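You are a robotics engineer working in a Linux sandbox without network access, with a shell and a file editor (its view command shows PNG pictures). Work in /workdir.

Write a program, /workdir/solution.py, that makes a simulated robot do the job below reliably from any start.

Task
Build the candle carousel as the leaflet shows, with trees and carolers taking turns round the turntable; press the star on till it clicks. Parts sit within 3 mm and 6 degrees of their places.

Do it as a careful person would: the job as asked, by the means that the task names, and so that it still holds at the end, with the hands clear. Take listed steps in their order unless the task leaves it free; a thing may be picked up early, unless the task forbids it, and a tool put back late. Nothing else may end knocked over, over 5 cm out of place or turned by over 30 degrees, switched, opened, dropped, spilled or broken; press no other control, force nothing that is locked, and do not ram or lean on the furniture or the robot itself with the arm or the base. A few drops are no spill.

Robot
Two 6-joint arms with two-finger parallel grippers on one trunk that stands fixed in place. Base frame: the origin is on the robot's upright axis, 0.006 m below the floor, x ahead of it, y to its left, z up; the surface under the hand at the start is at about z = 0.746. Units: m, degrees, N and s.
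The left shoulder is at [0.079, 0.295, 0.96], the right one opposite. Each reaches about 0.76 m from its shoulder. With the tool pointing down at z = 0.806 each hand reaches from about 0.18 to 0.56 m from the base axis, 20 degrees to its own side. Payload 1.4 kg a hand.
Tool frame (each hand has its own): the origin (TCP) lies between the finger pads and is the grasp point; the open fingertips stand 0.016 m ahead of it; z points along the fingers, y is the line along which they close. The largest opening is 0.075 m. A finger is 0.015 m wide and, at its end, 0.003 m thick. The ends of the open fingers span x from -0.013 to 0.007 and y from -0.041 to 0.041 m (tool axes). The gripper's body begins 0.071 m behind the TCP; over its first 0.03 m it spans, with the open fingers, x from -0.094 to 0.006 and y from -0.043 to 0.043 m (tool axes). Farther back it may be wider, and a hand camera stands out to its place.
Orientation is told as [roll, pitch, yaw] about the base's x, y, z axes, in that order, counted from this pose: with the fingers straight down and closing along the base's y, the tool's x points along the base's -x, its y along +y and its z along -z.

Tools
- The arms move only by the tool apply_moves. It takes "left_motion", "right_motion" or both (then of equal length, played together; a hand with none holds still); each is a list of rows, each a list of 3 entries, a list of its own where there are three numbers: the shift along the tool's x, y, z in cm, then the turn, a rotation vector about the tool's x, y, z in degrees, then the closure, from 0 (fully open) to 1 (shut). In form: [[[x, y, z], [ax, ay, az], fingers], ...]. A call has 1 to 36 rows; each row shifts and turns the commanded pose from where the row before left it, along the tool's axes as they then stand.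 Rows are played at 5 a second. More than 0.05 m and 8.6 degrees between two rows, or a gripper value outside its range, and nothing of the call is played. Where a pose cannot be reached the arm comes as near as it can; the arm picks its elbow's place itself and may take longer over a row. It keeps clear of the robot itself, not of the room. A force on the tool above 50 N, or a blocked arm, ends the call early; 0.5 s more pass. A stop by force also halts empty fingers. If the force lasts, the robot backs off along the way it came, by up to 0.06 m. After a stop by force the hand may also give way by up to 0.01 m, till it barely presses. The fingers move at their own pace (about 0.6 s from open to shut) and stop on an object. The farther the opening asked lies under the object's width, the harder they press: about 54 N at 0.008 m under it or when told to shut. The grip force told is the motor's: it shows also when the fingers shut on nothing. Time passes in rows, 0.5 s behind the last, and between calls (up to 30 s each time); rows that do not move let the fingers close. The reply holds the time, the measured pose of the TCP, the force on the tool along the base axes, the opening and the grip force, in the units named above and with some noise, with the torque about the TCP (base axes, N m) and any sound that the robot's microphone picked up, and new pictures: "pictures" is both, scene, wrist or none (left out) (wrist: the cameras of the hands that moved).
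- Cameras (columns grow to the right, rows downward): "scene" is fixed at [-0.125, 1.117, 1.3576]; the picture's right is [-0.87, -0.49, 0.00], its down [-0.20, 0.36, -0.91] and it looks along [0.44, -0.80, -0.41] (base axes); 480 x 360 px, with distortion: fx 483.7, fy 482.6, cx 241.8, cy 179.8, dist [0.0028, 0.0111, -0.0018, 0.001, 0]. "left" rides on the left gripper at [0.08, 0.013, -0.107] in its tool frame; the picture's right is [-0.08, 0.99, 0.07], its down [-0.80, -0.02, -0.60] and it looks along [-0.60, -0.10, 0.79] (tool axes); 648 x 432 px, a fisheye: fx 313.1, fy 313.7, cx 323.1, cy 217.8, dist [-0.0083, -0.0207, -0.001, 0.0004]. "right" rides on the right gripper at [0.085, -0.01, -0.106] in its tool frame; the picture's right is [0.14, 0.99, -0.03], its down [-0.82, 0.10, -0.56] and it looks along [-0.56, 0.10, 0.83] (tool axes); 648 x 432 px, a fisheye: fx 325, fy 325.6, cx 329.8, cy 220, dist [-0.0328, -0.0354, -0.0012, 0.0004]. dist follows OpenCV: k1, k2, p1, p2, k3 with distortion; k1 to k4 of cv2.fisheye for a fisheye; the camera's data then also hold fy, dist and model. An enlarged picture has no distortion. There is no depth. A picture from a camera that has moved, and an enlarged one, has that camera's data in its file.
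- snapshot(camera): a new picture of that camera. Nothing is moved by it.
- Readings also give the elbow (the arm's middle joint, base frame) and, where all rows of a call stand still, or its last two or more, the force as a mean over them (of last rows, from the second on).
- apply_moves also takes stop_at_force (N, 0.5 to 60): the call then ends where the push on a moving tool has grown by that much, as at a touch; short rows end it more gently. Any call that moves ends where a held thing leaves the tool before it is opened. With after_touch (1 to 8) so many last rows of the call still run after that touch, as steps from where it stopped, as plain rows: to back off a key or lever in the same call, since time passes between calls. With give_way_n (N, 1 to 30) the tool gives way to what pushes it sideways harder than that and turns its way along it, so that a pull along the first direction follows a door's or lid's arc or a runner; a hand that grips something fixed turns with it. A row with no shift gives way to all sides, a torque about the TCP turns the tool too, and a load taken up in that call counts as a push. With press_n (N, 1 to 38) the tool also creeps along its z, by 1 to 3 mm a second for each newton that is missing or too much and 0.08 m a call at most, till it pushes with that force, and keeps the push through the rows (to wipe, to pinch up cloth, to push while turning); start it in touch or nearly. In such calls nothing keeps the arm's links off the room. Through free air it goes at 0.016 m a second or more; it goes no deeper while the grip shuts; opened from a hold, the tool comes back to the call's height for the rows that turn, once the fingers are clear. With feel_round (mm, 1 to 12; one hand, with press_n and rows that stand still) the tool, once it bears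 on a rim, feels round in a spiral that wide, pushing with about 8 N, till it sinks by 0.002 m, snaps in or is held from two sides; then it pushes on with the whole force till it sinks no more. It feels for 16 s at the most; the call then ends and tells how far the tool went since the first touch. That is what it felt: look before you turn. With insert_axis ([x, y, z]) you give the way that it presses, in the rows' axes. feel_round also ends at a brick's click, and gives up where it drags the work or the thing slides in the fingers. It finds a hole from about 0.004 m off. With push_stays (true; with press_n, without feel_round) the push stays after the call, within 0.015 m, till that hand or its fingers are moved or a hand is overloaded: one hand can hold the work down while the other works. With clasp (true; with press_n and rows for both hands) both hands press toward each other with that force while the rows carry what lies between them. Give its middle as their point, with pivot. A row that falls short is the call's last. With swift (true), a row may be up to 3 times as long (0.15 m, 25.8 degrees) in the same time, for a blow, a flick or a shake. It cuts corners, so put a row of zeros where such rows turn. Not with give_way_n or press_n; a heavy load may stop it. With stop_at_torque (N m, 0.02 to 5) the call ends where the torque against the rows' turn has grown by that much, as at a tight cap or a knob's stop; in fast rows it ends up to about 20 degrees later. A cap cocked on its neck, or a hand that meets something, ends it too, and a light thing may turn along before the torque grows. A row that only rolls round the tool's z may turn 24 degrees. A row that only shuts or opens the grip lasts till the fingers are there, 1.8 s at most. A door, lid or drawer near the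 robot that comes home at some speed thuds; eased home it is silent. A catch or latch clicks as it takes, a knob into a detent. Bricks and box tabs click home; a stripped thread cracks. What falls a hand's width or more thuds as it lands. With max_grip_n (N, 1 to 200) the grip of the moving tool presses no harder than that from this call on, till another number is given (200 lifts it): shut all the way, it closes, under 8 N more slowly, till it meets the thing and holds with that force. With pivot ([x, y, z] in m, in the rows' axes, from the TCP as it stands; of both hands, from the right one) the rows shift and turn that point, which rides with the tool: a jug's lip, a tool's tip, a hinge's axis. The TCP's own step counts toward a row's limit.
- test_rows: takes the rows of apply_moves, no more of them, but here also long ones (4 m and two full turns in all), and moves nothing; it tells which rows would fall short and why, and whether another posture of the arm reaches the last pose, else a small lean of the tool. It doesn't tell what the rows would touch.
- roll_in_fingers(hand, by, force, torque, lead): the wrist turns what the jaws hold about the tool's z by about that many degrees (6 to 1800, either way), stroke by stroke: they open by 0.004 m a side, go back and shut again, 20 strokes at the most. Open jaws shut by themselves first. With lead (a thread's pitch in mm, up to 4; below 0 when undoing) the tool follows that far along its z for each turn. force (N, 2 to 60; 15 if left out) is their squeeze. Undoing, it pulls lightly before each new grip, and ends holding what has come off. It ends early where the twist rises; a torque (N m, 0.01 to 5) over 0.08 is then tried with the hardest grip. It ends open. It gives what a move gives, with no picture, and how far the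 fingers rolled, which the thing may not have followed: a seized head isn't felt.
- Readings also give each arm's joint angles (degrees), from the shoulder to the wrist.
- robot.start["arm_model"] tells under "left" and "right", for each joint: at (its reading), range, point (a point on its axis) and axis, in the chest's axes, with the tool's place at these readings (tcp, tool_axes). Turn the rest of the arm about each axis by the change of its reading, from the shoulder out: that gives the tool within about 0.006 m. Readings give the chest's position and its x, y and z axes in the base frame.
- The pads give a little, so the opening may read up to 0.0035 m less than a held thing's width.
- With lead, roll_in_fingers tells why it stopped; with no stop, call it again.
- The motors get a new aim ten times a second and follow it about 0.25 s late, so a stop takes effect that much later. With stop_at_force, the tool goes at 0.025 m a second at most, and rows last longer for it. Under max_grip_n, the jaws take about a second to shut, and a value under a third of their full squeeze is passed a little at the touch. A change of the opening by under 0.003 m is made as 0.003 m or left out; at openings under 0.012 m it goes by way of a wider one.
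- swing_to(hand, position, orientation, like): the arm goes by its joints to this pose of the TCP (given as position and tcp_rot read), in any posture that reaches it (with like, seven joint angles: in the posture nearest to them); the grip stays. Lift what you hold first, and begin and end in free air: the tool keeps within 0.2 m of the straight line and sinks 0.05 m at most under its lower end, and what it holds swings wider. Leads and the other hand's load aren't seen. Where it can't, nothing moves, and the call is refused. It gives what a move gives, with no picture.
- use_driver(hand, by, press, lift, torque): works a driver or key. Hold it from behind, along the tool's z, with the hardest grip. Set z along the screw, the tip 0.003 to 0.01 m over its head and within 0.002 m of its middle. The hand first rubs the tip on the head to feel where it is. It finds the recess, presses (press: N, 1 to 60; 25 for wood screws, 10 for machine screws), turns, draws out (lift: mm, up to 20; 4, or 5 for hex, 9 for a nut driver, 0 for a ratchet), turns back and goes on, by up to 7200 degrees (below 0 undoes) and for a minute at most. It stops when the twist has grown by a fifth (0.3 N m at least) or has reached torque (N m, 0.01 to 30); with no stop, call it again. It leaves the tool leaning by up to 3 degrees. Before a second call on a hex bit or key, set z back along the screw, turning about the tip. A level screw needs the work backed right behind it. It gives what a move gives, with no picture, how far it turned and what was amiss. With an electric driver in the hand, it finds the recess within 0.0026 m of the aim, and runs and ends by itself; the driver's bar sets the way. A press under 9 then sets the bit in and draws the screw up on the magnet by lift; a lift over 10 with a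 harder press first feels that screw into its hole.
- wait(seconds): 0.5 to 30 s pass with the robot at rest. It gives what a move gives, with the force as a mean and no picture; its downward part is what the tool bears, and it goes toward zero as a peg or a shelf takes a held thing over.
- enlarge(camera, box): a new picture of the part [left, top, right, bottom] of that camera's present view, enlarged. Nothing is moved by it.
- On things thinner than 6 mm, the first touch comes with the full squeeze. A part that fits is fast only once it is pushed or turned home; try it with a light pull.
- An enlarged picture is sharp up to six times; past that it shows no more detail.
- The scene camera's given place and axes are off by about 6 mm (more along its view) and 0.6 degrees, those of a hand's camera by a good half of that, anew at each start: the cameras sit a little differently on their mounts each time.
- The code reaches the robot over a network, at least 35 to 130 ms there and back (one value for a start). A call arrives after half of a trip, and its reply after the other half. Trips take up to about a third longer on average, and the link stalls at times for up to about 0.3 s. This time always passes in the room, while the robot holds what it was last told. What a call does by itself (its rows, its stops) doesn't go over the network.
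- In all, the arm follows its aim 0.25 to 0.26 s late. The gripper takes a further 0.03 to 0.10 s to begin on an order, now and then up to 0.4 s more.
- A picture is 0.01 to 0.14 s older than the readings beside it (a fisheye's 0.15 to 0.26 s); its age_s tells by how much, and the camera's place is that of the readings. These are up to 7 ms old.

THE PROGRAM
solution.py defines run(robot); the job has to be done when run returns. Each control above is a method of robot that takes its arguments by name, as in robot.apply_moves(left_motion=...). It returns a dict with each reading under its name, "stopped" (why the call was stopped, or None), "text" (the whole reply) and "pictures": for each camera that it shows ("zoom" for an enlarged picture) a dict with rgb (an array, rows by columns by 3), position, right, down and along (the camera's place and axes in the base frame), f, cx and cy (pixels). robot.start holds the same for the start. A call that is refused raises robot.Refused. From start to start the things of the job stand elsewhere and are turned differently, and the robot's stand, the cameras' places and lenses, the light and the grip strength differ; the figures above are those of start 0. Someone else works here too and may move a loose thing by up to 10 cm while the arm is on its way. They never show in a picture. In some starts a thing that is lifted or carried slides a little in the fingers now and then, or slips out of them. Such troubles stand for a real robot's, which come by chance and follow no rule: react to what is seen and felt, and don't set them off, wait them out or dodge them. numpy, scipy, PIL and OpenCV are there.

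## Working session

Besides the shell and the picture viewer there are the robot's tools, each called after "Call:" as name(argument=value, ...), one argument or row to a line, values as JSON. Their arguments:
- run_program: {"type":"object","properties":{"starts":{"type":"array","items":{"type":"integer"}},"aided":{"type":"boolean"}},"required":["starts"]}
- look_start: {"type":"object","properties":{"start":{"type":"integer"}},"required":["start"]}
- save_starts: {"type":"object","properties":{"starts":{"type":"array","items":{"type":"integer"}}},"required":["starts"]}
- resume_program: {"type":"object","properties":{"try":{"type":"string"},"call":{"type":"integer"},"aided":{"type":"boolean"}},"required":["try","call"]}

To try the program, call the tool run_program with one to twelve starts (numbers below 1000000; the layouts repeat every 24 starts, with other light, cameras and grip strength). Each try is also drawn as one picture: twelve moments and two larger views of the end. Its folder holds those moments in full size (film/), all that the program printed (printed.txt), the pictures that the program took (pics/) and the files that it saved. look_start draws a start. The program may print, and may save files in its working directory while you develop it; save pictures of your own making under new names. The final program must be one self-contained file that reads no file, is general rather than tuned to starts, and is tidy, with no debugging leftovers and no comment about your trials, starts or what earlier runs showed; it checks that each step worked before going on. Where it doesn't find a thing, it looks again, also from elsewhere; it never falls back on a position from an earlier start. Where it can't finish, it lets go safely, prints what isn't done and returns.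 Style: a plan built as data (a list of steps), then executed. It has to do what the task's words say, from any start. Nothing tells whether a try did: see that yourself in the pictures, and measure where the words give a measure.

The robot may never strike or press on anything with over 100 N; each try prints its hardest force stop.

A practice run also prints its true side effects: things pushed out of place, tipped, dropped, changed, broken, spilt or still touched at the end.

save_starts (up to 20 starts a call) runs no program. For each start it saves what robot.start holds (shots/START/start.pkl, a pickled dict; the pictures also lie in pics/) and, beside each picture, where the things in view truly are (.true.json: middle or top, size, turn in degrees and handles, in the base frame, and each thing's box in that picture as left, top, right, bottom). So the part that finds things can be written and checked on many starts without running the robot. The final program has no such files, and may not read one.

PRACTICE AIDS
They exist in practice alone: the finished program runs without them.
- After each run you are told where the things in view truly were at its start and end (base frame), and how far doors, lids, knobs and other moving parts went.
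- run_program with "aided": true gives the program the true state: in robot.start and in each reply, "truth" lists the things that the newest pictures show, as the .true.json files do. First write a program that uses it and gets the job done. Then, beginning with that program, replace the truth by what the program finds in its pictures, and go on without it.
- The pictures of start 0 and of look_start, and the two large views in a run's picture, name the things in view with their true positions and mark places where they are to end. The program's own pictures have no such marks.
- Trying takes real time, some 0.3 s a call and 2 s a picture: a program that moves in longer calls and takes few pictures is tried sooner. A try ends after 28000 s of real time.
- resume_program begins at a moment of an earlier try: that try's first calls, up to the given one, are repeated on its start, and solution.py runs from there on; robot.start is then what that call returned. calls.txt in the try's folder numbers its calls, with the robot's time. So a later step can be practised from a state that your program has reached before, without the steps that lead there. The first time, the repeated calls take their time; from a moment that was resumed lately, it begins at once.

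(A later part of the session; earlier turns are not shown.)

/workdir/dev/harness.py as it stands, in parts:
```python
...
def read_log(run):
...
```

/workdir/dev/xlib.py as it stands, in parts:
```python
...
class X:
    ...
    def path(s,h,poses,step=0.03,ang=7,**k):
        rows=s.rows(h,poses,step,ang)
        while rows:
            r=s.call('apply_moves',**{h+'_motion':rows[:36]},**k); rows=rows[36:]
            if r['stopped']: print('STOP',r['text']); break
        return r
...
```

```bash
cd /workdir; ls runs/019_start1 | head -30; ls runs/019_start1/pics | tail -30; cat dev/load.py; cat dev/pics.py; cat dev/calls.py
```

```text
calls.txt
ck_117.pkl
ck_141.pkl
ck_172.pkl
ck_201.pkl
ck_230.pkl
ck_260.pkl
ck_283.pkl
ck_29.pkl
ck_310.pkl
ck_337.pkl
ck_370.pkl
ck_397.pkl
ck_423.pkl
ck_447.pkl
ck_478.pkl
ck_49.pkl
ck_504.pkl
ck_516.pkl
ck_547.pkl
ck_574.pkl
ck_583.pkl
ck_604.pkl
ck_66.pkl
ck_91.pkl
film
film.png
notes.txt
pics
printed.txt
604_zoom.json
604_zoom.png
607_zoom.json
607_zoom.png
608_zoom.json
608_zoom.png
610_zoom.json
610_zoom.png
611_zoom.json
611_zoom.png
613_zoom.json
613_zoom.png
614_zoom.json
614_zoom.png
618_zoom.json
618_zoom.png
619_zoom.json
619_zoom.png
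622_left.json
622_left.png
623_zoom.json
623_zoom.png
641_zoom.json
641_zoom.png
642_zoom.json
642_zoom.png
646_zoom.json
646_zoom.png
647_zoom.json
647_zoom.png
import glob,sys,pickle,json,time,os
for _f in sorted(glob.glob('/workdir/src/*.py')): exec(compile(open(_f).read(),_f,'exec'))
np.set_printoptions(precision=2,suppress=True,linewidth=170)
UNITS=np.array([MM]*3+[DEG]*3)
class _L: robot=None; f=None
def note(*a):
    def fmt(x):
        if isinstance(x,(float,np.floating)): return f'{x:.2f}'
        if isinstance(x,np.ndarray): return '['+' '.join(f'{v:.1f}' for v in x.ravel())+']'
        if isinstance(x,(list,tuple)): return '('+' '.join(map(fmt,x))+')'
        return str(x)
    s=(f'{_L.robot.n} t{_L.robot.t:.0f} ' if _L.robot else '')+' '.join(map(fmt,a))
    print(s,file=_L.f,flush=True)
import io,traceback
def _fixed():
    d={k.name:k for k in list(KIT)+[BASE,RACK]}; d['SHELF']=SHELF
    for k in list(KIT)+[BASE,RACK]: d[k.name+'.solids']=k.solids
    for i,st in enumerate(PLAN):
        for j,s in enumerate(st.seats): d.setdefault(f'seat.{s.kind.name}.{j}',s)
    return d
def checkpoint(B):
    if _L.f is None: return
    ids={id(v):k for k,v in _fixed().items()}; ids[id(_L.robot)]='robot'
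    class P(pickle.Pickler):
        def persistent_id(s,o): return ids.get(id(o))
    with open(f'ck_{_L.robot.n}.pkl','wb') as f: P(f).dump(B)
def restore(run,n,robot):
    d=_fixed(); d['robot']=robot
    class P(pickle.Unpickler):
        def persistent_load(s,k): return d[k]
    B=P(open(f'/workdir/runs/{run}/ck_{n}.pkl','rb')).load()
    for a in B.arms:
        if not hasattr(a,'strain'): a.strain=np.zeros(6)
        if not hasattr(a,'camera_data'): a.camera_data=pickle.load(open('/workdir/shots/2/start.pkl','rb'))['pictures'][a.hand]
    return B
def begin(robot,n=0):
    from harness import Recorder
    _L.robot=Recorder(robot,n); _L.f=open('notes.txt','w'); return _L.robot
from viz import *
# usage: pics.py RUN width cols call call ...
L=read_log(sys.argv[1]); ims=[]; lab=[]
for a in sys.argv[4:]:
    rng=range(int(a.split('-')[0]),int(a.split('-')[-1])+1)
    for i in rng:
        if i>=len(L): break
        r=L[i][2]
        for c,d in ({} if isinstance(r,str) else r['pictures']).items():
            im=cv2.imread(d['file'])[...,::-1].astype(np.float32); g=min(2.5,210/np.percentile(im,98))
            ims.append(np.clip(im*g,0,255).astype(np.uint8)); lab.append(f"{i} {L[i][1].get('camera')}")
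sheet(ims,int(sys.argv[3]),int(sys.argv[2]),labels=lab)
from viz import *
L=read_log(sys.argv[1])
for i in range(int(sys.argv[2]),min(int(sys.argv[3])+1,len(L))):
    n,k,r,w,c=L[i]
    if isinstance(r,str) or 'left_position' not in r: print(i,n,k.get('camera'),r if isinstance(r,str) else ''); continue
    h='left' if 'left_motion' in k or k.get('hand')=='left' else 'right'
    print(i,n[:5],h,len(k.get(h+'_motion',[])),r['time'],np.array(r[h+'_position'])*1000,r[h+'_tcp_rot'],'F',r[h+'_contact_force'],r[h+'_opening'],r[h+'_grip_force'],r['stopped'] or '',{a:b for a,b in r.items() if not a.startswith(('left','right','chest')) and a not in('time','text','stopped','truth','pictures')} or '')
```

```bash
cd /workdir; cat src/e_pictures.py src/g_finding.py
```

```text
# ---------------------------------------------------------------- pictures and model fitting

DIRECTIONS = 12
TABLE_HUE = np.array([0.04, 0.47])


def camera_pose(data):
    axes = np.array([data["right"], data["down"], data["along"]], float).T
    return pose(data["position"], Rotation.from_matrix(axes).as_matrix())


class Picture:
    """A camera's picture, with the frame of the camera that took it."""

    def __init__(self, data, camera, screens=()):
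        self.rgb = np.asarray(data["rgb"])
        self.camera = camera
        self.size = np.array(self.rgb.shape[1::-1])
        self.focal = np.array([data["f"], data.get("fy", data["f"])])
        self.centre = np.array([data["cx"], data["cy"]])
        self.lens = np.asarray(data["dist"]) if data.get("model") == "fisheye" else None
        self.screens = list(screens)
        self.cache = {}

    def _bent(self, angle):
        return angle * np.polyval(np.r_[self.lens[::-1], 1], angle ** 2)

    def pixels(self, points):
        local = place(inverse(self.camera.world), points)
        if self.lens is None:
            return self.centre + self.focal * local[..., :2] / np.maximum(local[..., 2:], 1e-4)
        angle = np.minimum(np.arctan2(norm(local[..., :2]), local[..., 2]), 1.35)
        return self.centre + self.focal * unit(local[..., :2]) * self._bent(angle)[..., None]

    def rays(self, pixels):
        flat = (np.asarray(pixels, float) - self.centre) / self.focal
        angle = np.arctan(norm(flat)) if self.lens is None else norm(flat)
        for _ in range(0 if self.lens is None else 8):
            angle = np.minimum(angle + norm(flat) - self._bent(angle), 1.5)
        local = np.concatenate([unit(flat) * np.sin(angle)[..., None], np.cos(angle)[..., None]], -1)
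        return local @ self.camera.world[:3, :3].T

    def on_level(self, pixels, height):
        rays, eye = self.rays(pixels), self.camera.position
        return eye + rays * (height - eye[2]) / np.minimum(rays[..., 2:], -0.05)

    def covers(self, points, margin=3):
        pixels = self.pixels(points)
        ahead = unit(points - self.camera.position) @ self.camera.world[:3, 2] > np.cos(56 * DEG)
        return ahead & ((pixels > margin) & (pixels < self.size - 1 - margin)).all(-1)

    def shows(self, points, bodies):
        seen = self.covers(points)
        for body in list(bodies) + self.screens:
            if seen.any():
                seen[seen] = ~body.hides(points[seen], self.camera.position)
        return seen

    def grain(self, point):
        """The length that one pixel covers at a point."""
        way = point - self.camera.position
        return (norm(way) if self.lens is not None else abs(way @ self.camera.world[:3, 2])) / self.focal[0]

    def level_for(self, length, point):
        """The coarsest level of the pyramid whose pixels cover no more than a length."""
        return int(np.clip(np.log2(length / self.grain(point)), 0, 3))

    def colours(self):
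        """For each named colour, how much of it each pixel has; "free" marks those that no screen covers."""
        if "colours" not in self.cache:
            pixels = np.stack(grid(np.arange(4, self.size[1], 8), np.arange(4, self.size[0], 8))[::-1], 1)
            free = self.shows(self.camera.position + 0.45 * self.rays(pixels), [])
            free = free.reshape(self.size[::-1] // 8).astype(np.float32)
            red, green, blue = cv2.split(np.log(cv2.GaussianBlur(self.rgb.astype(np.float32), (0, 0), 1.0) + 6))
            hues, table = np.stack([red - green, green - blue], -1), TABLE_HUE
            for _ in range(5):
                weights = free * np.exp(-(norm(hues[4::8, 4::8] - table) / 0.08) ** 2) + 1e-9
                table = np.average(hues[4::8, 4::8], (0, 1), np.stack([weights] * 2, -1))
            warmth, yellow = np.moveaxis(hues - table, -1, 0)
            around = cv2.GaussianBlur(free * blue[4::8, 4::8], (0, 0), 6) / (cv2.GaussianBlur(free, (0, 0), 6) + 1e-6)
            light = blue - cv2.resize(around, tuple(self.size))
            self.cache["colours"] = {
                "green": ramp(warmth, -0.04, -0.28), "red": ramp(warmth, 0.42, 0.75),
                "wood": ramp(warmth, 0.05, 0.2) * ramp(warmth, 0.75, 0.55), "warm": ramp(warmth, 0.1, 0.2),
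                "yellow": ramp(yellow - 0.5 * np.abs(warmth - 0.35), 0, 0.8) * ramp(warmth, 0.05, 0.2),
                "white": ramp(light - yellow, 0, 0.8) * ramp(warmth, 0.5, 0.3),
                "dark": ramp(light + yellow, 0.1, -0.7) * ramp(warmth, -0.15, 0) * ramp(warmth, 0.75, 0.55),
                "unscreened": cv2.resize(cv2.erode(free, None), tuple(self.size))}
            self.blank([])
        return self.cache["colours"]

    def blank(self, bodies):
        """Leave the colours of just these bodies out of later searches."""
        free = self.colours()["free"] = self.colours()["unscreened"].copy()
        for body in bodies:
            for corners in (place(body.world, solid.corners * body.scale) for solid in body.solids):
                if self.covers(corners).any():
                    cv2.fillConvexPoly(free, cv2.convexHull(np.rint(self.pixels(corners)).astype(np.int32)), 0)

    def sample(self, colour, points):
        """How much of a colour the points show, and whether they are in sight.

        The colour "spokes" stands for edges that run toward the middle of the points.
        """
        pixels = self.pixels(points)
        columns, rows = np.moveaxis(np.clip(np.rint(pixels), 0, self.size - 1).astype(int), -1, 0)
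        seen = self.colours()["free"][rows, columns] * (columns % (self.size[0] - 1) > 0) * (rows % (self.size[1] - 1) > 0)
        if colour == "spokes":
            across = (pixels - pixels.sum(-2, keepdims=True) / max(pixels.shape[-2], 1))[..., ::-1] * [1, -1]
            return 3 * self.edge_score(pixels, across, 0) * seen, seen
        return self.colours()[colour][rows, columns] * seen, seen

    def slopes(self, level):
        """Colour gradients at a level of the pyramid, in units of the picture's noise."""
        if ("slopes", level) not in self.cache:
            image = self.rgb.astype(np.float32)
            for _ in range(level):
                image = cv2.pyrDown(image)
            image = np.log(cv2.GaussianBlur(image, (0, 0), 1.0 if level == 0 else 0.6) + 30)
            image = image @ np.array([[0.33, 1, 0.4], [0.33, -1, 0.4], [0.33, 0, -0.8]], np.float32)
            slopes = np.stack([cv2.Sobel(image, -1, 1, 0), cv2.Sobel(image, -1, 0, 1)]) / 8
            noise = 1.48 * np.median(np.abs(slopes[:, ::3, ::3]), axis=(0, 1, 2))
            self.cache["slopes", level] = slopes / np.clip(noise, 0.002, 0.008).astype(np.float32)
        return self.cache["slopes", level]

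    def edge_maps(self, level):
        """For each direction of an edge's normal, how well each pixel lies on such an edge."""
        if ("maps", level) not in self.cache:
            gx, gy = self.slopes(level)
            a, b = (cv2.GaussianBlur(m.sum(-1), (0, 0), 0.6) for m in (gx * gx - gy * gy, 2 * gx * gy))
            size, angle = np.hypot(a, b) ** 0.5, np.arctan2(b, a) / 2
            columns, rows = np.meshgrid(*(np.arange(n, dtype=np.float32) for n in size.shape[::-1]))
            beside = [cv2.remap(size, columns + s * np.cos(angle), rows + s * np.sin(angle), cv2.INTER_LINEAR)
                      for s in (-1, 1, -3, 3)]
            crest = np.maximum(size - np.minimum(beside[2], beside[3]) - 1, 0) * (size >= np.maximum(*beside[:2]))
            crest = crest ** 2 / (crest ** 2 + 9)
            maps = [crest * np.maximum(np.cos(2 * (angle - np.pi * k / DIRECTIONS)), 0) ** 3 for k in range(DIRECTIONS)]
            self.cache["maps", level] = np.array([cv2.GaussianBlur(m, (0, 0), 1.0) * 2.5 for m in maps])
        return self.cache["maps", level]

    def edge_score(self, pixels, normals, level):
        """How well points with these normals lie on edges, from 0 to about 1 each."""
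        maps = self.edge_maps(level)
        bins = np.rint(np.arctan2(normals[..., 1], normals[..., 0]) / np.pi * DIRECTIONS).astype(int) % DIRECTIONS
        at = np.clip(np.rint(pixels / 2 ** level).astype(int), 0, np.array(maps.shape[:0:-1]) - 1)
        return maps[bins, at[..., 1], at[..., 0]]

    def edges_near(self, pixels, normals, reach):
        """Offsets (pixels) and weights of the strongest edges along each normal."""
        level = int(np.clip(np.log2(reach / 6), 0, 3))
        half = int(np.ceil(reach / 2 ** level)) + 1
        tangents = normals[:, ::-1] * [-1, 1]
        spots = (pixels[:, None, None] / 2 ** level + np.arange(-half, half + 1)[:, None, None] * normals[:, None, None]
                 + np.array([-2.0, 0, 2.0])[:, None] * tangents[:, None, None])
        spots = spots.reshape(len(pixels), -1, 2).astype(np.float32)
        gx, gy = (cv2.remap(s, spots, None, cv2.INTER_LINEAR).reshape(len(pixels), -1, 3, 3).mean(2)
                  for s in self.slopes(level))
        across = norm(gx * normals[:, :1, None] + gy * normals[:, 1:, None])
        skew = norm(gx * tangents[:, :1, None] + gy * tangents[:, 1:, None])[:, 1:-1]
        before, here, after = across[:, :-2], across[:, 1:-1], across[:, 2:]
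        size = np.maximum(here - 1.5 * skew - 1, 0) * ((here > before) & (here >= after))
        offsets = np.arange(1 - half, half) + 0.5 * (after - before) / np.maximum(2 * here - before - after, 1e-6)
        best = np.argsort(-size, axis=1)[:, :3]
        size = np.take_along_axis(size, best, 1)
        return np.take_along_axis(offsets, best, 1) * 2 ** level * (size > 0), size / (size + 3)


class Trace:
    """The edges of a body that a picture should show."""

    def __init__(self, picture, body, others=(), spacing=6):
        self.picture, self.body = picture, body
        step = max(spacing * picture.grain(body.position), 0.6 * MM)
        points, directions, outward = body.outline(picture.camera.position, step)
        seen = picture.shows(points + SKIN * outward, [body] + [b for b in others if b is not body])
        self.local = place(inverse(body.world), points[seen])
        self.directions = directions[seen] @ body.world[:3, :3]
        self.update()

    def update(self):
        self.points = place(self.body.world, self.local)
        self.pixels = self.picture.pixels(self.points)
        ahead = self.picture.pixels(place(self.body.world, self.local + 1e-5 * self.directions))
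        self.normals = unit(ahead - self.pixels)[:, ::-1] * [1, -1]

    def match(self, reach):
        """Note the edges within reach (m) of each point, and how a shift of the point moves it over them."""
        self.pull = np.stack([((self.picture.pixels(self.points + 1e-5 * axis) - self.pixels) * self.normals).sum(1)
                              for axis in np.eye(3)], 1) / 1e-5
        self.reach = max(reach * np.median(norm(self.pull)), 2.5)
        self.offsets, self.weights = self.picture.edges_near(self.pixels, self.normals, self.reach)

    def support(self, slack=0.35 * MM):
        """For each point, how clearly an edge lies on it."""
        if not len(self.points):
            return np.zeros(0)
        self.update()
        self.match(2 * slack)
        return (np.minimum(2 * self.weights, 1) * (np.abs(self.offsets) < self.reach / 2.2)).max(1)


def rarity(normals):
    """Weights that give edges of a rare direction more say."""
    weights = 1 / (0.25 + ((normals @ normals.T) ** 8).mean(1))
    return weights / weights.sum()


def leeway(frame, shift, angle, pivot=None, axes=None):
    """One-sigma twists of a frame, as columns: shifts along and turns about axes through pivot."""
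    axes = np.eye(3) if axes is None else axes
    arm = np.zeros(3) if pivot is None else frame.position - pivot
    twists = [np.r_[size * axis, 0, 0, 0] for size, axis in zip(np.broadcast_to(shift, 3), axes.T) if size]
    twists += [size * np.r_[np.cross(axis, arm), axis] for size, axis in zip(np.broadcast_to(angle, 3), axes.T) if size]
    return np.array(twists).T


class Fit:
    """Moves the loose frames, within their leeway, till the bodies' edges lie on those of the pictures."""

    def __init__(self, pictures, bodies, loose, others=()):
        self.pictures, self.bodies, self.loose = pictures, bodies, loose
        self.others = list(dict.fromkeys(list(bodies) + list(others)))
        ends = np.cumsum([0] + [twists.shape[1] for twists in loose.values()])
        self.columns = {frame: slice(a, b) for frame, a, b in zip(loose, ends, ends[1:])}
        self.moved, self.outset = np.zeros(ends[-1]), {frame: frame.local for frame in loose}
        self.stiffness = np.eye(ends[-1])
        self.traces, self.score = [], 0.0

    def trace(self, reach):
        traces = [Trace(picture, body, self.others) for picture in self.pictures for body in self.bodies]
        self.traces = [trace for trace in traces if len(trace.points) > 3]
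        for trace in self.traces:
            trace.match(reach)
        return bool(self.traces)

    def motion(self, points, frame, against):
        """How points riding on frame move against another frame, for each free parameter."""
        result = np.zeros((len(points), 3, len(self.moved)))
        for sign, chain in ((1, frame.chain()), (-1, against.chain())):
            for link in (link for link in chain if link in self.loose):
                twists = self.loose[link]
                swing = np.cross(twists[3:].T[None], (points - link.position)[:, None])
                result[:, :, self.columns[link]] += sign * (twists[:3] + swing.transpose(0, 2, 1))
        return result

    def apply(self, step):
        for frame in sorted(self.loose, key=lambda frame: -len(frame.chain())):
            frame.world = nudged(frame.world, self.loose[frame] @ step[self.columns[frame]])
        self.moved += step

    def seek(self, picture, bodies, reach):
        """Slide the bodies together over a picture, by up to reach (m), to where they fit best."""
        traces = [Trace(picture, body, self.others) for body in bodies]
        points, pixels, normals = (np.concatenate([getattr(t, name) for t in traces])
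                                   for name in ("points", "pixels", "normals"))
        if len(points) < 10:
            return self
        middle, thin = points.mean(0), slice(None, None, 1 + len(points) // 400)
        span = reach / picture.grain(middle)
        level = picture.level_for(min(reach / 6, 0.9 * MM), middle)
        steps = np.arange(-np.ceil(span / 2 ** level), np.ceil(span / 2 ** level) + 1) * 2 ** level
        shifts = np.stack(np.meshgrid(steps, steps), -1).reshape(-1, 2)
        scores = picture.edge_score(pixels[thin] + shifts[:, None], normals[thin], level) @ rarity(normals[thin])
        best = shifts[np.argmax(scores * (1 - 0.15 * (norm(shifts) / span) ** 2))]
        self.score = scores.max()
        slope = (picture.pixels(middle + 1e-5 * np.eye(3)) - picture.pixels(middle)).T / 1e-5
        effect = slope @ self.motion(middle[None], bodies[0], picture.camera)[0]
        gain = np.linalg.solve(self.stiffness, effect.T)
        self.apply(gain @ np.linalg.solve(effect @ gain + 0.25 * np.eye(2), best))
        self.stiffness += effect.T @ effect / 4 ** level
        return self

    def try_spins(self, body):
        """Turn a body about its own axis to where it fits best."""
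        trials, count = [], 18 if body.kind.period else 1
        for body.world in body.world @ spun(np.arange(count) / count * body.kind.period):
            traces = [Trace(picture, body) for picture in self.pictures]
            scores = [t.picture.edge_score(t.pixels, t.normals, t.picture.level_for(MM, body.position)) for t in traces]
            trials.append((np.concatenate(scores + [np.zeros(5)]).mean(), body.world))
        body.world = max(trials, key=lambda trial: trial[0])[1]
        return self

    def settle(self, *reaches):
        """Refine with edges looked for within each of these distances (m) in turn."""
        for reach in reaches:
            if not self.trace(reach):
                break
            effect = np.concatenate([np.einsum("ni,nik->nk", t.pull, self.motion(t.points, t.body, t.picture.camera))
                                     for t in self.traces])
            offsets, weights = (np.concatenate([getattr(t, name) for t in self.traces]) for name in ("offsets", "weights"))
            spans = np.concatenate([np.full(len(t.points), t.reach) for t in self.traces])
            step = np.zeros(len(self.moved))
            for share in (0.5, 0.4, 0.33, 0.27, 0.22, 0.2):
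                width = np.maximum(share * spans, 0.6)
                belief = weights * np.exp(-0.5 * ((offsets - (effect @ step)[:, None]) / width[:, None]) ** 2)
                total = belief.sum(1) + 1e-9
                weighted = effect.T * total / (total + 0.15) / (2 * width) ** 2
                self.stiffness = weighted @ effect + np.eye(len(step))
                step = np.linalg.solve(self.stiffness, weighted @ ((belief * offsets).sum(1) / total) - self.moved)
            self.apply(step)
        return self

    def undo(self):
        for frame, local in self.outset.items():
            frame.local = local

    def support(self, *bodies):
        """The share of the bodies' visible edges that the pictures bear out."""
        return np.concatenate([np.zeros(5)] + [t.support() for t in self.traces if t.body in bodies]).mean()

    def misses(self, body):
        """Whether the pictures should show a body well, but show neither its edges nor its colours."""
        clear = [t.picture for t in self.traces if t.body is body and share_in_sight(t.picture, body, self.others) > 0.7]
        return bool(clear) and (self.support(body) < body.kind.contrast
                                and paint_score(clear, body.kind.marks, body.world[None], body.scale)[0] < 0.15)


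# ---------------------------------------------------------------- finding things

FAINTLY_SEEN = 0.36
CLEARLY_SEEN, BARELY_SEEN = 0.75, 0.45


def paint_score(pictures, marks, poses, scale):
    """How well the pictures show a part's colours at each of these poses."""
    result = np.zeros(len(poses))
    for mark in marks:
        for sign, spots in ((1, mark.inside * MM * scale), (-1, mark.outside * MM * scale)):
            amount, seen = 0, 0.15 * max(len(spots), 1)
            for picture in pictures:
                side = unit(np.cross(poses[:, :3, 2], picture.camera.position - poses[:, :3, 3]))
                steps = np.stack([np.cross(side, poses[:, :3, 2]), side], 1)
                values, weights = picture.sample(mark.colour, place(poses, spots[:, :3]) + spots[:, 3:] @ steps)
                amount, seen = amount + values.sum(1), seen + weights.sum(1)
            result += sign * amount / seen
    return result / len(marks)


def spot_base(picture, base):
    """Put the base where a picture of a roughly known camera shows it; gives the share of its edges seen."""
    x, y, z = grid(np.arange(0.25, 0.75, 0.008), np.arange(-0.35, 0.35, 0.008), base.position[2:])
    spots = np.c_[x, y, z]
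    best = (0.99 * FAINTLY_SEEN, base.world)
    for k in peaks(spots, paint_score([picture], BASE.marks, pose(spots), base.scale), 0.06, 3):
        trials = []
        for yaw in np.arange(0, 90, 9) * DEG:
            base.world = pose(spots[k]) @ spun(yaw)
            fit = Fit([picture], [base], {base: leeway(base, (0.02, 0.02, 0), 0)}).seek(picture, [base], 20 * MM)
            trials.append((fit.score, base.world))
        for _, base.world in sorted(trials, key=lambda trial: -trial[0])[:3]:
            fit = Fit([picture], [base], {base: leeway(base, 12 * MM, 3 * DEG)})
            fit.settle(8 * MM, 6 * MM, 4 * MM, 3 * MM, 2 * MM, 2 * MM)
            best = max(best, (fit.support(base), base.world), key=lambda trial: trial[0])
        if best[0] > 0.55:
            break
    base.world = best[1]
    return best[0]


@lru_cache(None)
def resting_poses(kind, lean):
    """The poses of a part that rests on a level top at this lean, with the middle of its first mark over the origin."""
    spins = np.arange(0, kind.period, 90 * DEG if kind is STAR else 7.5 * DEG) if kind in (STAR, CROSS) else [0]
    yaw, spin = grid(np.arange(0, 360 if lean else 1, 15) * DEG, spins)
    poses = spun(yaw) @ pitched(lean) @ spun(spin)
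    key = place(poses, kind.marks[0].inside[:, :3]).mean(1) * MM
    lowest = place(poses, Body(kind, kind.solids).corners)[..., 2].min(1)
    return shifted(poses, -np.c_[key[:, :2], lowest]), key[0, 2] - lowest[0]


def likely_poses(pictures, kind, lean, spots, scale, count):
    """A few poses for each of the places whose colours are most like those of a part."""
    rests, height = resting_poses(kind, lean)
    front = kind.marks[0].inside[0, 3] * MM * np.cos(lean)
    amount, seen = np.sum([p.sample(kind.marks[0].colour, spots + height * scale * UP
                                    + front * unit((p.camera.position - spots) * [1, 1, 0])) for p in pictures], 0)
    share = amount / (seen + 0.6)
    best = np.argsort(-share)[:min(15000 // len(rests), (share > 0.15).sum())]
    poses = (pose(spots[best])[:, None] @ rests).reshape(-1, 4, 4)
    scores = paint_score(pictures, kind.marks, poses, scale)
    middles, found = place(poses, kind.solids[0].middle[None])[:, 0], []
    for k in peaks(middles, np.where(scores > 0.15, scores, -np.inf), 0.025 if lean else 0.014, count):
        near = np.flatnonzero((norm(middles - middles[k]) < 0.025) & (scores > scores[k] - 0.2))
        apart = 0.3 if kind is TURNTABLE else 0.7
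        found += list(poses[near[peaks(poses[near, :3, 2], scores[near], apart, 4)] if lean else [k]])
    return found


def share_in_sight(picture, body, others=()):
    corners = place(body.world, body.corners[::1 + len(body.corners) // 40] * body.scale)
    return picture.shows(corners, [other for other in others if other is not body]).mean()


class Sighting:
    """A resting part fitted to pictures whose cameras may each be a little off. Its merit is about 1 if it is real."""

    def __init__(self, pictures, body, others=(), reach=7 * MM):
        pictures = [p for p in pictures if p.grain(body.position) < 1.9 * MM and share_in_sight(p, body, others) > 0.3]
        upright = lean_of(body.world) < 8 * DEG and body.kind is not TURNTABLE
        angles = np.array([1, 1, 10 * (len(body.solids) > 1)] if upright else [5, 5, 10]) * DEG
        loose = {body: leeway(body, (8 * MM, 8 * MM, 3 * MM), angles, body.middle)}
        loose.update({picture.camera: leeway(picture.camera, 0.2 * reach, reach / 1.5) for picture in pictures})
        mounts = [picture.camera.local for picture in pictures]
        fit = Fit(pictures, [body], loose, others)
        for picture in pictures:
            fit.seek(picture, [body], reach)
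        fit.settle(0.55 * reach, 0.4 * reach).try_spins(body).settle(3 * MM, 2 * MM, 1.5 * MM)
        colour = paint_score(pictures, body.kind.marks, body.world[None], body.scale)[0]
        counts = [len(trace.points) for trace in fit.traces]
        edges = [trace.picture.edge_score(trace.pixels, trace.normals, 0) @ rarity(trace.normals) for trace in fit.traces]
        self.merit = np.dot(edges, counts) / (sum(counts) + 8) / body.kind.contrast * np.sqrt(ramp(colour, 0, 0.7))
        if body.kind in (SPINDLE, CANDLE) and not upright:
            self.merit *= 0.8
        self.body, self.mounts = body, {picture: picture.camera.local for picture in pictures}
        for picture, mount in zip(pictures, mounts):
            picture.camera.local = mount

    def adopt(self):
        for picture, mount in self.mounts.items():
            picture.camera.local = mount
        return self.body


def find_rack(pictures, spots, scale):
    poses = (pose(spots[::11])[:, None] @ spun(np.arange(-36, 37, 4) * DEG)).reshape(-1, 4, 4)
    scores = paint_score(pictures, RACK.marks, poses, scale)
    guesses = poses[peaks(place(poses, [(0.1, 0.1, 0), (-0.1, -0.1, 0)]).reshape(-1, 6), scores, 0.02, 5)]
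    best = max((Sighting(pictures, Body(RACK, RACK.solids, scale, guess), reach=16 * MM) for guess in guesses),
               key=lambda each: each.merit)
    return [best.adopt()] if best.merit > BARELY_SEEN else []


def overlap(body, other):
    """Whether two bodies reach well into each other."""
    small, large = sorted((body, other), key=lambda each: np.ptp(each.corners, axis=0).max())
    core = small.middle + np.outer((-10 * MM, 0, 10 * MM), small.world[:3, 2])
    return large.distance(core, np.ones(3)).min() < 3 * MM


def find_parts(pictures, wanted, known, hints, spots, scale):
    """Look for the wanted kinds of parts where the hints were, and over these spots; gives their sightings."""
    def take(sightings, least):
        for sighting in sorted(sightings, key=lambda each: -each.merit):
            body = sighting.body
            if sighting.merit > least and body.kind in wanted and not any(overlap(body, part) for part in parts):
                wanted.remove(body.kind)
                parts.append(sighting.adopt())
                found.append(sighting)
        for picture in pictures:
            picture.blank([part for part in parts if not (hints and part.kind in (BASE, TURNTABLE))])

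    wanted, parts, found = list(wanted), [body for body in known if body.kind is not RACK], []
    take([], 0)
    expected = [Sighting(pictures, hint, known + hints) for hint in hints]
    for sighting in expected:
        sighting.merit *= 1.35
    take(expected, CLEARLY_SEEN)
    singly = [pictures] + [[picture] for picture in pictures[-6:]]
    for groups, fallen, least in (([pictures], (0,), CLEARLY_SEEN), ([pictures], (0, 1), CLEARLY_SEEN),
                                  (singly, (0, 1), BARELY_SEEN)):
        for kind in dict.fromkeys(wanted):
            guesses = [guess for group in groups for lean in np.unique(np.multiply(fallen, kind.fallen)) for guess
                       in likely_poses(group, kind, lean, spots, scale, wanted.count(kind) + 2 * (group is pictures))]
            take([Sighting(pictures, Body(kind, kind.solids, scale, guess), known + parts) for guess in guesses], least)
    return found
```

```bash
cd /workdir/dev; python pics.py 019_start1 400 4 566-604; python calls.py 019_start1 578 597 | cut -c1-200
```

```text
578 enlarge left 
579 apply left 5 870.6 [ 362.6   59.7 1022.7] [3.5, 11.7, -161.1] F [0.6, 0.9, 0.5] 0.0224 0.0  
580 apply left 6 872.4 [369.4  60.6 985.5] [3.5, 11.8, -161.1] F [-0.1, -0.2, 0.3] 0.0224 0.0  
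581 apply left 4 873.7 [373.6  61.2 970.7] [3.4, 11.3, -161.5] F [-1.0, 1.4, -0.3] 0.0224 0.0  
582 apply left 2 874.7 [372.4  60.7 973.3] [3.1, 11.7, -161.6] F [0.5, 0.2, -0.9] 0.0224 0.0  
583 apply left 3 876.1 [372.9  61.3 973.4] [3.2, 11.7, -161.5] F [-0.4, -0.1, 0.0] 0.0046 54.2  
584 apply left 3 877.2 [372.7  60.  971.5] [3.6, 11.4, -161.5] F [-0.4, -1.0, 6.9] 0.0046 54.3  
585 apply left 3 878.4 [372.   61.5 970.3] [3.1, 11.1, -161.6] F [-0.3, 0.9, 9.5] 0.0046 53.7  
586 apply left 3 879.6 [369.3  63.1 968.5] [2.5, 10.2, -161.6] F [-1.3, 0.5, 11.7] 0.0046 54.5  {'heard': 'snap'}
587 apply left 3 880.8 [367.4  61.4 967.8] [2.3, 9.8, -161.9] F [-0.7, -0.3, 15.3] 0.0046 54.2  
588 apply left 3 881.9 [367.1  62.6 966.9] [2.2, 9.7, -161.9] F [-0.9, 0.5, 19.8] 0.0046 54.2  
589 apply left 3 883.2 [365.1  63.6 964.6] [1.9, 9.2, -161.9] F [-0.9, -0.5, 21.6] 0.0046 54.1  
590 apply left 3 884.4 [362.9  63.6 960.2] [1.2, 8.3, -162.1] F [-0.8, -1.0, 23.6] 0.0046 54.4  
591 apply left 3 885.5 [361.3  63.6 959.1] [1.0, 8.0, -162.2] F [-2.0, -0.3, 29.1] 0.0046 53.3  
592 apply left 3 886.7 [358.2  65.4 958.1] [0.4, 7.4, -162.5] F [-1.7, -0.3, 34.3] 0.0046 54.0  
593 apply left 3 887.9 [354.8  67.4 957. ] [-0.1, 6.9, -162.8] F [-2.0, 2.1, 38.0] 0.0046 54.0  
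594 apply left 6 889.9 [360.   66.  966.8] [1.4, 9.0, -162.4] F [-0.8, -0.2, 2.0] 0.0165 0.3  
595 apply left 7 891.8 [ 349.    62.4 1039.9] [1.2, 9.0, -162.4] F [0.1, 0.4, -0.1] 0.0165 0.1  
596 enlarge left 
597 enlarge right 
```

View /tmp/m.png

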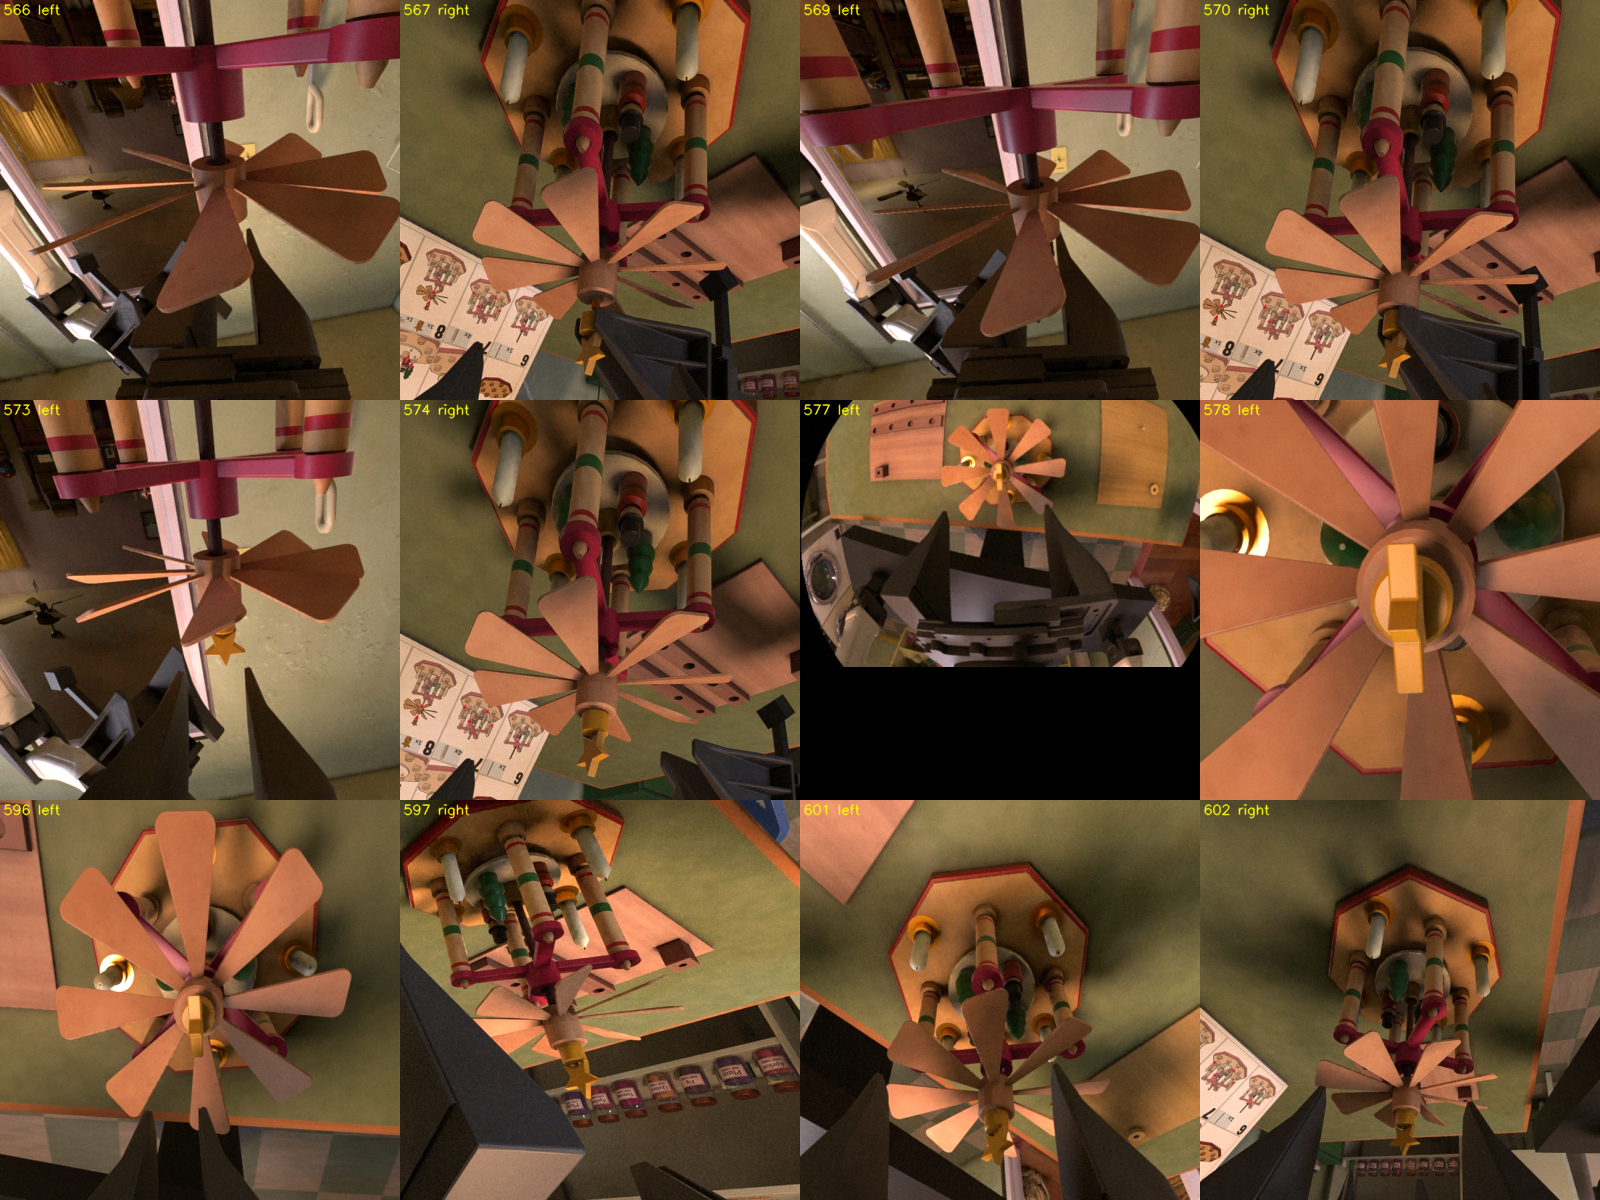

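```bash
cd /workdir/dev; cat > heard.py <<'X'
from viz import *
import glob,os
for d in sorted(glob.glob('/workdir/runs/'+sys.argv[1]+'*')):
    try: L=read_log(os.path.basename(d))
    except Exception as e: continue
    for i,l in enumerate(L):
        r=l[2]
        if isinstance(r,dict) and r.get('heard'): print(os.path.basename(d),i,r['heard'], '|', r['text'][-100:].replace('\n',' ') if len(sys.argv)>2 else '')
X
python heard.py 01 1; cat viz.py harness.py | head -120
```

```text
019_start1 586 snap | .0, -0.0, 0.9601] chest axes: [[1.0, 0.0, 0.0002], [0.0, 1.0, 0.0], [-0.0002, 0.0, 1.0]] heard: snap
from load import *
def draw(pic,bodies,others=(),up=1,gain=None,crop=False):
    im=pic.rgb.astype(np.float32); g=gain or min(2.5,200/np.percentile(im,98)); im=np.clip(im*g,0,255).astype(np.uint8)
    im=cv2.resize(im,None,fx=up,fy=up,interpolation=cv2.INTER_CUBIC); allp=[]
    for b in bodies:
        t=Trace(pic,b,list(bodies)+list(others),spacing=5/up)
        for p,s in zip(t.pixels,t.support()):
            q=(p+.5)*up-.5; allp.append(q)
            cv2.circle(im,(int(q[0]*16),int(q[1]*16)),12,(0,255,255) if s>.4 else (60,60,255),-1,cv2.LINE_AA,4)
    if crop and allp:
        a=np.maximum(np.min(allp,0)-25,0).astype(int); b=(np.max(allp,0)+25).astype(int); im=im[a[1]:b[1],a[0]:b[0]]
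    return im
def sheet(ims,cols=3,w=None,out='/tmp/m.png',labels=None):
    if w: ims=[cv2.resize(i,None,fx=w/max(i.shape[:2]),fy=w/max(i.shape[:2]),interpolation=cv2.INTER_AREA) for i in ims]
    W=max(i.shape[1] for i in ims);H=max(i.shape[0] for i in ims)
    S=np.zeros((H*((len(ims)+cols-1)//cols),W*min(cols,len(ims)),3),np.uint8)
    for k,i in enumerate(ims):
        y,x=k//cols*H,k%cols*W; S[y:y+i.shape[0],x:x+i.shape[1]]=i
        cv2.putText(S,str(labels[k] if labels else k),(x+3,y+14),0,.45,(255,255,0),1,cv2.LINE_AA)
    cv2.imwrite(out,S[...,::-1])
def read_tool(r,h): return pose(r[h+'_position'],Rotation.from_euler('xyz',r[h+'_tcp_rot'],degrees=True).as_matrix()@FINGERS_DOWN)
def xviews(run):
    log=pickle.load(open(f'/workdir/runs/{run}/log.pkl','rb')); out=[]; last=None; cams={}
    for i,(name,k,r,cmd) in enumerate(log):
        if 'left_position' in r: last=r; cams={}
        for c,d in r['pictures'].items():
            h=k['camera'] if c=='zoom' else c
            if h=='scene': continue
            if h not in cams: cams[h]=Frame(camera_pose(d))
            p=Picture(d,cams[h]); p.hand=h; p.call=i; p.reading=last; p.told=camera_pose(d); p.tool=read_tool(last,h); p.cmd=cmd; p.zoom=c=='zoom'; out.append(p)
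    return log,out
class PairFit(Fit):
    def __init__(s,pairs,loose,others=()):
        super().__init__([],[],loose,others); s.pairs=pairs
    def trace(s,reach):
        s.traces=[t for t in (Trace(p,b,s.others) for p,b in s.pairs) if len(t.points)>3]
        for t in s.traces: t.match(reach)
        return bool(s.traces)
def fit_shape(make,par,free,items,reaches=(1.5*MM,1*MM,.6*MM,.4*MM,.4*MM),sig=1.0,others=()):
    """items: list of (pairs of picture and body, loose dict). make(par, body)."""
    par=dict(par); p0=dict(par)
    for reach in reaches:
        n=len(free); H=np.eye(n)/sig**2; g=-np.array([par[k]-p0[k] for k in free])/sig**2; back=[]
        for pairs,loose in items:
            for pic,body in pairs: body.solids=make(par,body)
            F=PairFit(pairs,loose,others).settle(reach); A=[];B=[];R=[];W=[]
            for pic,body in pairs:
                step=max(4*pic.grain(body.position),.3*MM); eye=pic.camera.position; sol=body.solids
                P,D,O=body.outline(eye,step); seen=pic.shows(P+SKIN*O,[body]+list(others))
                if seen.sum()<5: continue
                t=Trace(pic,body); t.local=place(inverse(body.world),P[seen]); t.directions=D[seen]@body.world[:3,:3]; t.update(); t.match(reach)
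                J=[]
                for k in free:
                    body.solids=make({**par,k:par[k]+1e-5},body); Q=body.outline(eye,step)[0]
                    J.append(((Q-P)[seen]*t.pull).sum(1)/1e-5 if len(Q)==len(P) and np.abs(Q-P).max()<1e-5 else np.zeros(seen.sum()))
                body.solids=sol; wd=max(t.reach*.35,.7)
                b=t.weights*np.exp(-.5*(t.offsets/wd)**2); tot=b.sum(1)+1e-9
                A.append(np.array(J).T); B.append(np.einsum('ni,nik->nk',t.pull,F.motion(t.points,body,pic.camera))); R.append(t.offsets[np.arange(len(b)),b.argmax(1)]); W.append(tot/(tot+.15)/(2*wd)**2)
            if not A: continue
            A,B,R,W=map(np.concatenate,(A,B,R,W)); BB=np.linalg.inv((B.T*W)@B+np.eye(B.shape[1])); AB=(A.T*W)@B
            H+=(A.T*W)@A-AB@BB@AB.T; g+=(A.T*W)@R-AB@BB@((B.T*W)@R); back.append((F,BB,AB,(B.T*W)@R))
        d=np.linalg.solve(H,g)
        for k,v in zip(free,d): par[k]+=v
        for F,BB,AB,b in back: F.apply(BB@(b-AB.T@d))
    sd=np.sqrt(np.diag(np.linalg.inv(H)))
    for pairs,_ in items:
        for pic,body in pairs: body.solids=make(par,body)
    print(','.join(f'{k}={par[k]:.2f}'+('?' if s>.15 else '') for k,s in zip(free,sd)))
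    return par
U=np.array([MM]*3+[DEG]*3)
from harness import *
def load_run(run):
    r=Replay(run); B=Bench(r)
    if r.log[1][0]=='swing_to' and not hasattr(Arm,'wake'):
        for a in B.arms: a.read(r.swing_to()); a.aim=a.motors
    B.get_bearings(); P={}
    for i in range(r.n+1,len(r.log)):
        n,k,rep,*_=r.log[i]
        if 'left_position' in rep:
            for a in B.arms:
                if a.hand+'_motion' in k: a.read(rep)
        else:
            a=B.arms[k['camera']=='right']; d=list(r._load(rep)['pictures'].values())[0]
            P[i]=Picture(d,Frame(a.mount,a.tool),[a.gripper(),SHELF]); P[i].hand=a.hand
    return B,P,r
"""Recording and replaying of robot calls."""
import pickle,glob,time,os,numpy as np,cv2
def strip(r):
    r=dict(r); r['pictures']={c:{k:v for k,v in d.items() if k!='rgb'} for c,d in r['pictures'].items()}; return r
class Recorder:
    def __init__(s,robot,n=0):
        s._r=robot; s.start=robot.start; s.Refused=robot.Refused; s._f=open('rec.pkl','wb'); s.n=n; s.t=0; s.last=robot.start; s.truth=robot.start.get('truth'); s._put('start',{'n':n},robot.start)
    def _put(s,n,k,r): pickle.dump((n,k,r if isinstance(r,str) else strip(r),time.time(),time.process_time()),s._f); s._f.flush()
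    def __getattr__(s,name):
        def f(**k):
            s.n+=1
            try: r=getattr(s._r,name)(**k)
            except s.Refused as e: s._put(name,k,str(e)); raise
            s._put(name,k,r)
            if 'left_position' in r: s.last=r; s.t=r['time']
            return r
        return f
def read_log(run):
    d=sorted(glob.glob(f'/workdir/runs/{run}*'))[0]; out=[]
    with open(d+'/rec.pkl','rb') as f:
        while True:
            try: out.append(pickle.load(f))
            except (EOFError,pickle.UnpicklingError): break
    files={}
    for p in sorted(glob.glob(d+'/pics/*.png'),key=lambda p:int(os.path.basename(p).split('_')[0])): files.setdefault(os.path.basename(p)[:-4].split('_')[1],[]).append(p)
    for n,k,r,*_ in out:
        if not isinstance(r,str):
            for c,pic in r['pictures'].items(): pic['file']=files[c].pop(0) if files.get(c) else None
    return [('pad',{},'pad',*out[0][3:])]*out[0][1].get('n',0)+out
class End(BaseException): pass
class Replay:
    class Refused(Exception): pass
    def __init__(s,run,until=None):
        s.log=read_log(run); s.n=0; s.t=0; s.start=s.last=s._load(s.log[0][2]); s.until=until or len(s.log)-1; s.truth=s.start.get('truth')
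    def _load(s,r):
```

```bash
cd /workdir/dev; awk '$1>=464 && $1<=553' ../runs/019_start0/notes.txt | cut -c1-150 | grep -v 'INSPECT\|build' | head -70; python pics.py 019_start0 400 4 466-467 502-503 516-524
```

```text
464 t648 SEATED fan [0.3 -0.6 -0.1 0.1 -0.2 1.9] 0.75 at [0.5 -1.0 176.5]
464 t648 MOVE star [0.0 0.0 34.0] left 3.44 tilt 80.00
466 t653   near ()
467 t653 look star tool [0.5 0.6 -0.1 -0.2 -0.5 0.3] part [0.6 0.5 -0.8 -8.5 1.6 0.8] 0.75
468 t656  approach [0.2 -0.0 0.4 0.0 0.1 -0.0] [0.2 -0.0 0.4 0.0 0.1 -0.0] room -1.07
469 t657  approach [-1.2 0.1 0.6 0.0 0.1 -0.0] [-1.2 0.1 0.6 0.0 0.1 -0.0] room -1.07
470 t659  approach [-0.5 0.1 -2.2 0.0 0.0 0.0] [-0.5 0.1 -2.2 0.0 0.0 0.0] room -1.07
471 t660  closed 25.00 of 19.03
473 t664 TROUBLE the fingers missed the star
500 t713 stock 8 () 0
500 t713 BASE [384.3 -22.4 743.9] [0.0 0.0 0.0]
500 t713 MOVE star [0.0 0.0 34.0] left 5.06 tilt 88.00
502 t717   near ()
503 t717 look star tool [1.0 1.2 -0.2 -0.1 -0.7 0.3] part [0.6 0.3 0.8 -13.8 -0.4 2.0] 0.76
504 t720  approach [-0.5 -0.8 -0.6 -0.1 0.1 0.1] [-0.5 -0.8 -0.6 -0.1 0.1 0.1] room -0.76
505 t722  approach [-0.3 -0.3 0.4 -0.0 -0.1 -0.1] [-0.3 -0.3 0.4 -0.0 -0.1 -0.1] room -0.76
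506 t723  approach [-0.6 -0.2 -1.6 0.0 0.1 -0.1] [-0.6 -0.2 -1.6 0.0 0.1 -0.1] room -0.76
507 t725  closed 22.50 of 19.03
513 t738   load (0.33) [1.0 1.1 -3.1 6.3 -0.7 0.8]
516 t744  bring [-0.6 0.5 1.8 -0.0 -0.0 0.0] [0.7 -0.2 1.0 -0.2 -0.3 0.1] [0.4 -1.0 0.4]
518 t744   load (0.32) [-0.2 -0.1 0.8 0.5 -0.9 0.1]
518 t744  lined up [1.2 1.1 0.7 0.7 -0.0 0.8]
519 t746  bring [0.5 0.4 -0.4 0.1 -0.0 0.2] [0.5 0.4 -0.4 0.1 -0.0 0.2] [0.9 0.7 -1.1]
521 t746   load (0.33) [0.1 -0.0 -0.1 0.3 0.2 0.0]
521 t746  lined up [0.4 -0.1 -0.2 0.1 -0.3 0.4]
524 t749   load (0.36) [-0.1 -0.0 0.2 0.2 -0.3 -0.1]
524 t749  home 0.00 [0.6 0.1 -7.8 1.5 1.5 0.3]
525 t752  bring [1.1 -0.4 1.1 0.0 0.1 0.1] [1.1 -0.4 1.1 0.0 0.1 0.1] [-0.8 0.7 -0.6]
529 t756  bring [0.1 -0.5 2.6 -0.2 -0.1 -0.1] [0.3 0.3 0.2 -0.1 -0.2 0.0] [-0.8 0.3 0.8]
531 t756   load (0.32) [-0.1 -0.1 0.1 0.8 0.6 0.0]
531 t756  lined up [-5.3 4.3 0.9 -0.9 -0.7 0.5]
532 t758  bring [-0.0 0.4 -0.7 0.1 0.0 -0.1] [-0.0 0.4 -0.7 0.1 0.0 -0.1] [1.1 -0.7 -0.1]
534 t758   load (0.36) [0.0 -0.0 -0.0 -0.0 -0.6 -0.2]
534 t758  lined up [0.1 1.1 -0.3 0.7 0.0 -0.1]
537 t762   load (0.37) [0.2 -0.2 -0.1 0.5 0.5 -0.2]
537 t762  home 1.50 [1.8 -2.5 -7.4 0.8 1.0 0.6]
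538 t765  bring [1.0 -0.3 1.1 0.1 0.0 0.1] [1.0 -0.3 1.1 0.1 0.0 0.1] [0.0 -0.5 -1.2]
539 t766  bring [-0.3 -0.0 0.9 -0.1 -0.1 -0.1] [-0.3 -0.0 0.9 -0.1 -0.1 -0.1] [-0.3 -0.1 -0.4]
541 t766   load (0.36) [-0.2 0.0 0.2 0.4 -0.1 0.3]
541 t766  lined up [-2.9 2.5 1.1 -0.3 0.2 0.3]
543 t769  bring [-1.1 0.3 0.4 -0.1 -0.1 -0.1] [-0.2 -0.1 -0.0 -0.0 -0.0 -0.1] [0.1 -0.9 -1.0]
545 t769   load (0.38) [-0.1 0.0 0.0 -0.1 -0.2 0.2]
545 t769  lined up [-0.1 0.1 0.2 -0.0 0.2 -0.1]
548 t774   load (0.41) [0.3 -0.3 0.2 0.9 0.3 -1.1]
548 t774  home 2.50 [-1.6 -0.9 0.6 0.8 -0.8 0.8]
552 t779 SEATED star [0.1 -0.3 -1.1 -0.5 -0.2 -2.1] 0.45 at [0.9 0.6 209.9]
552 t779 TROUBLE no hand can press the star
```

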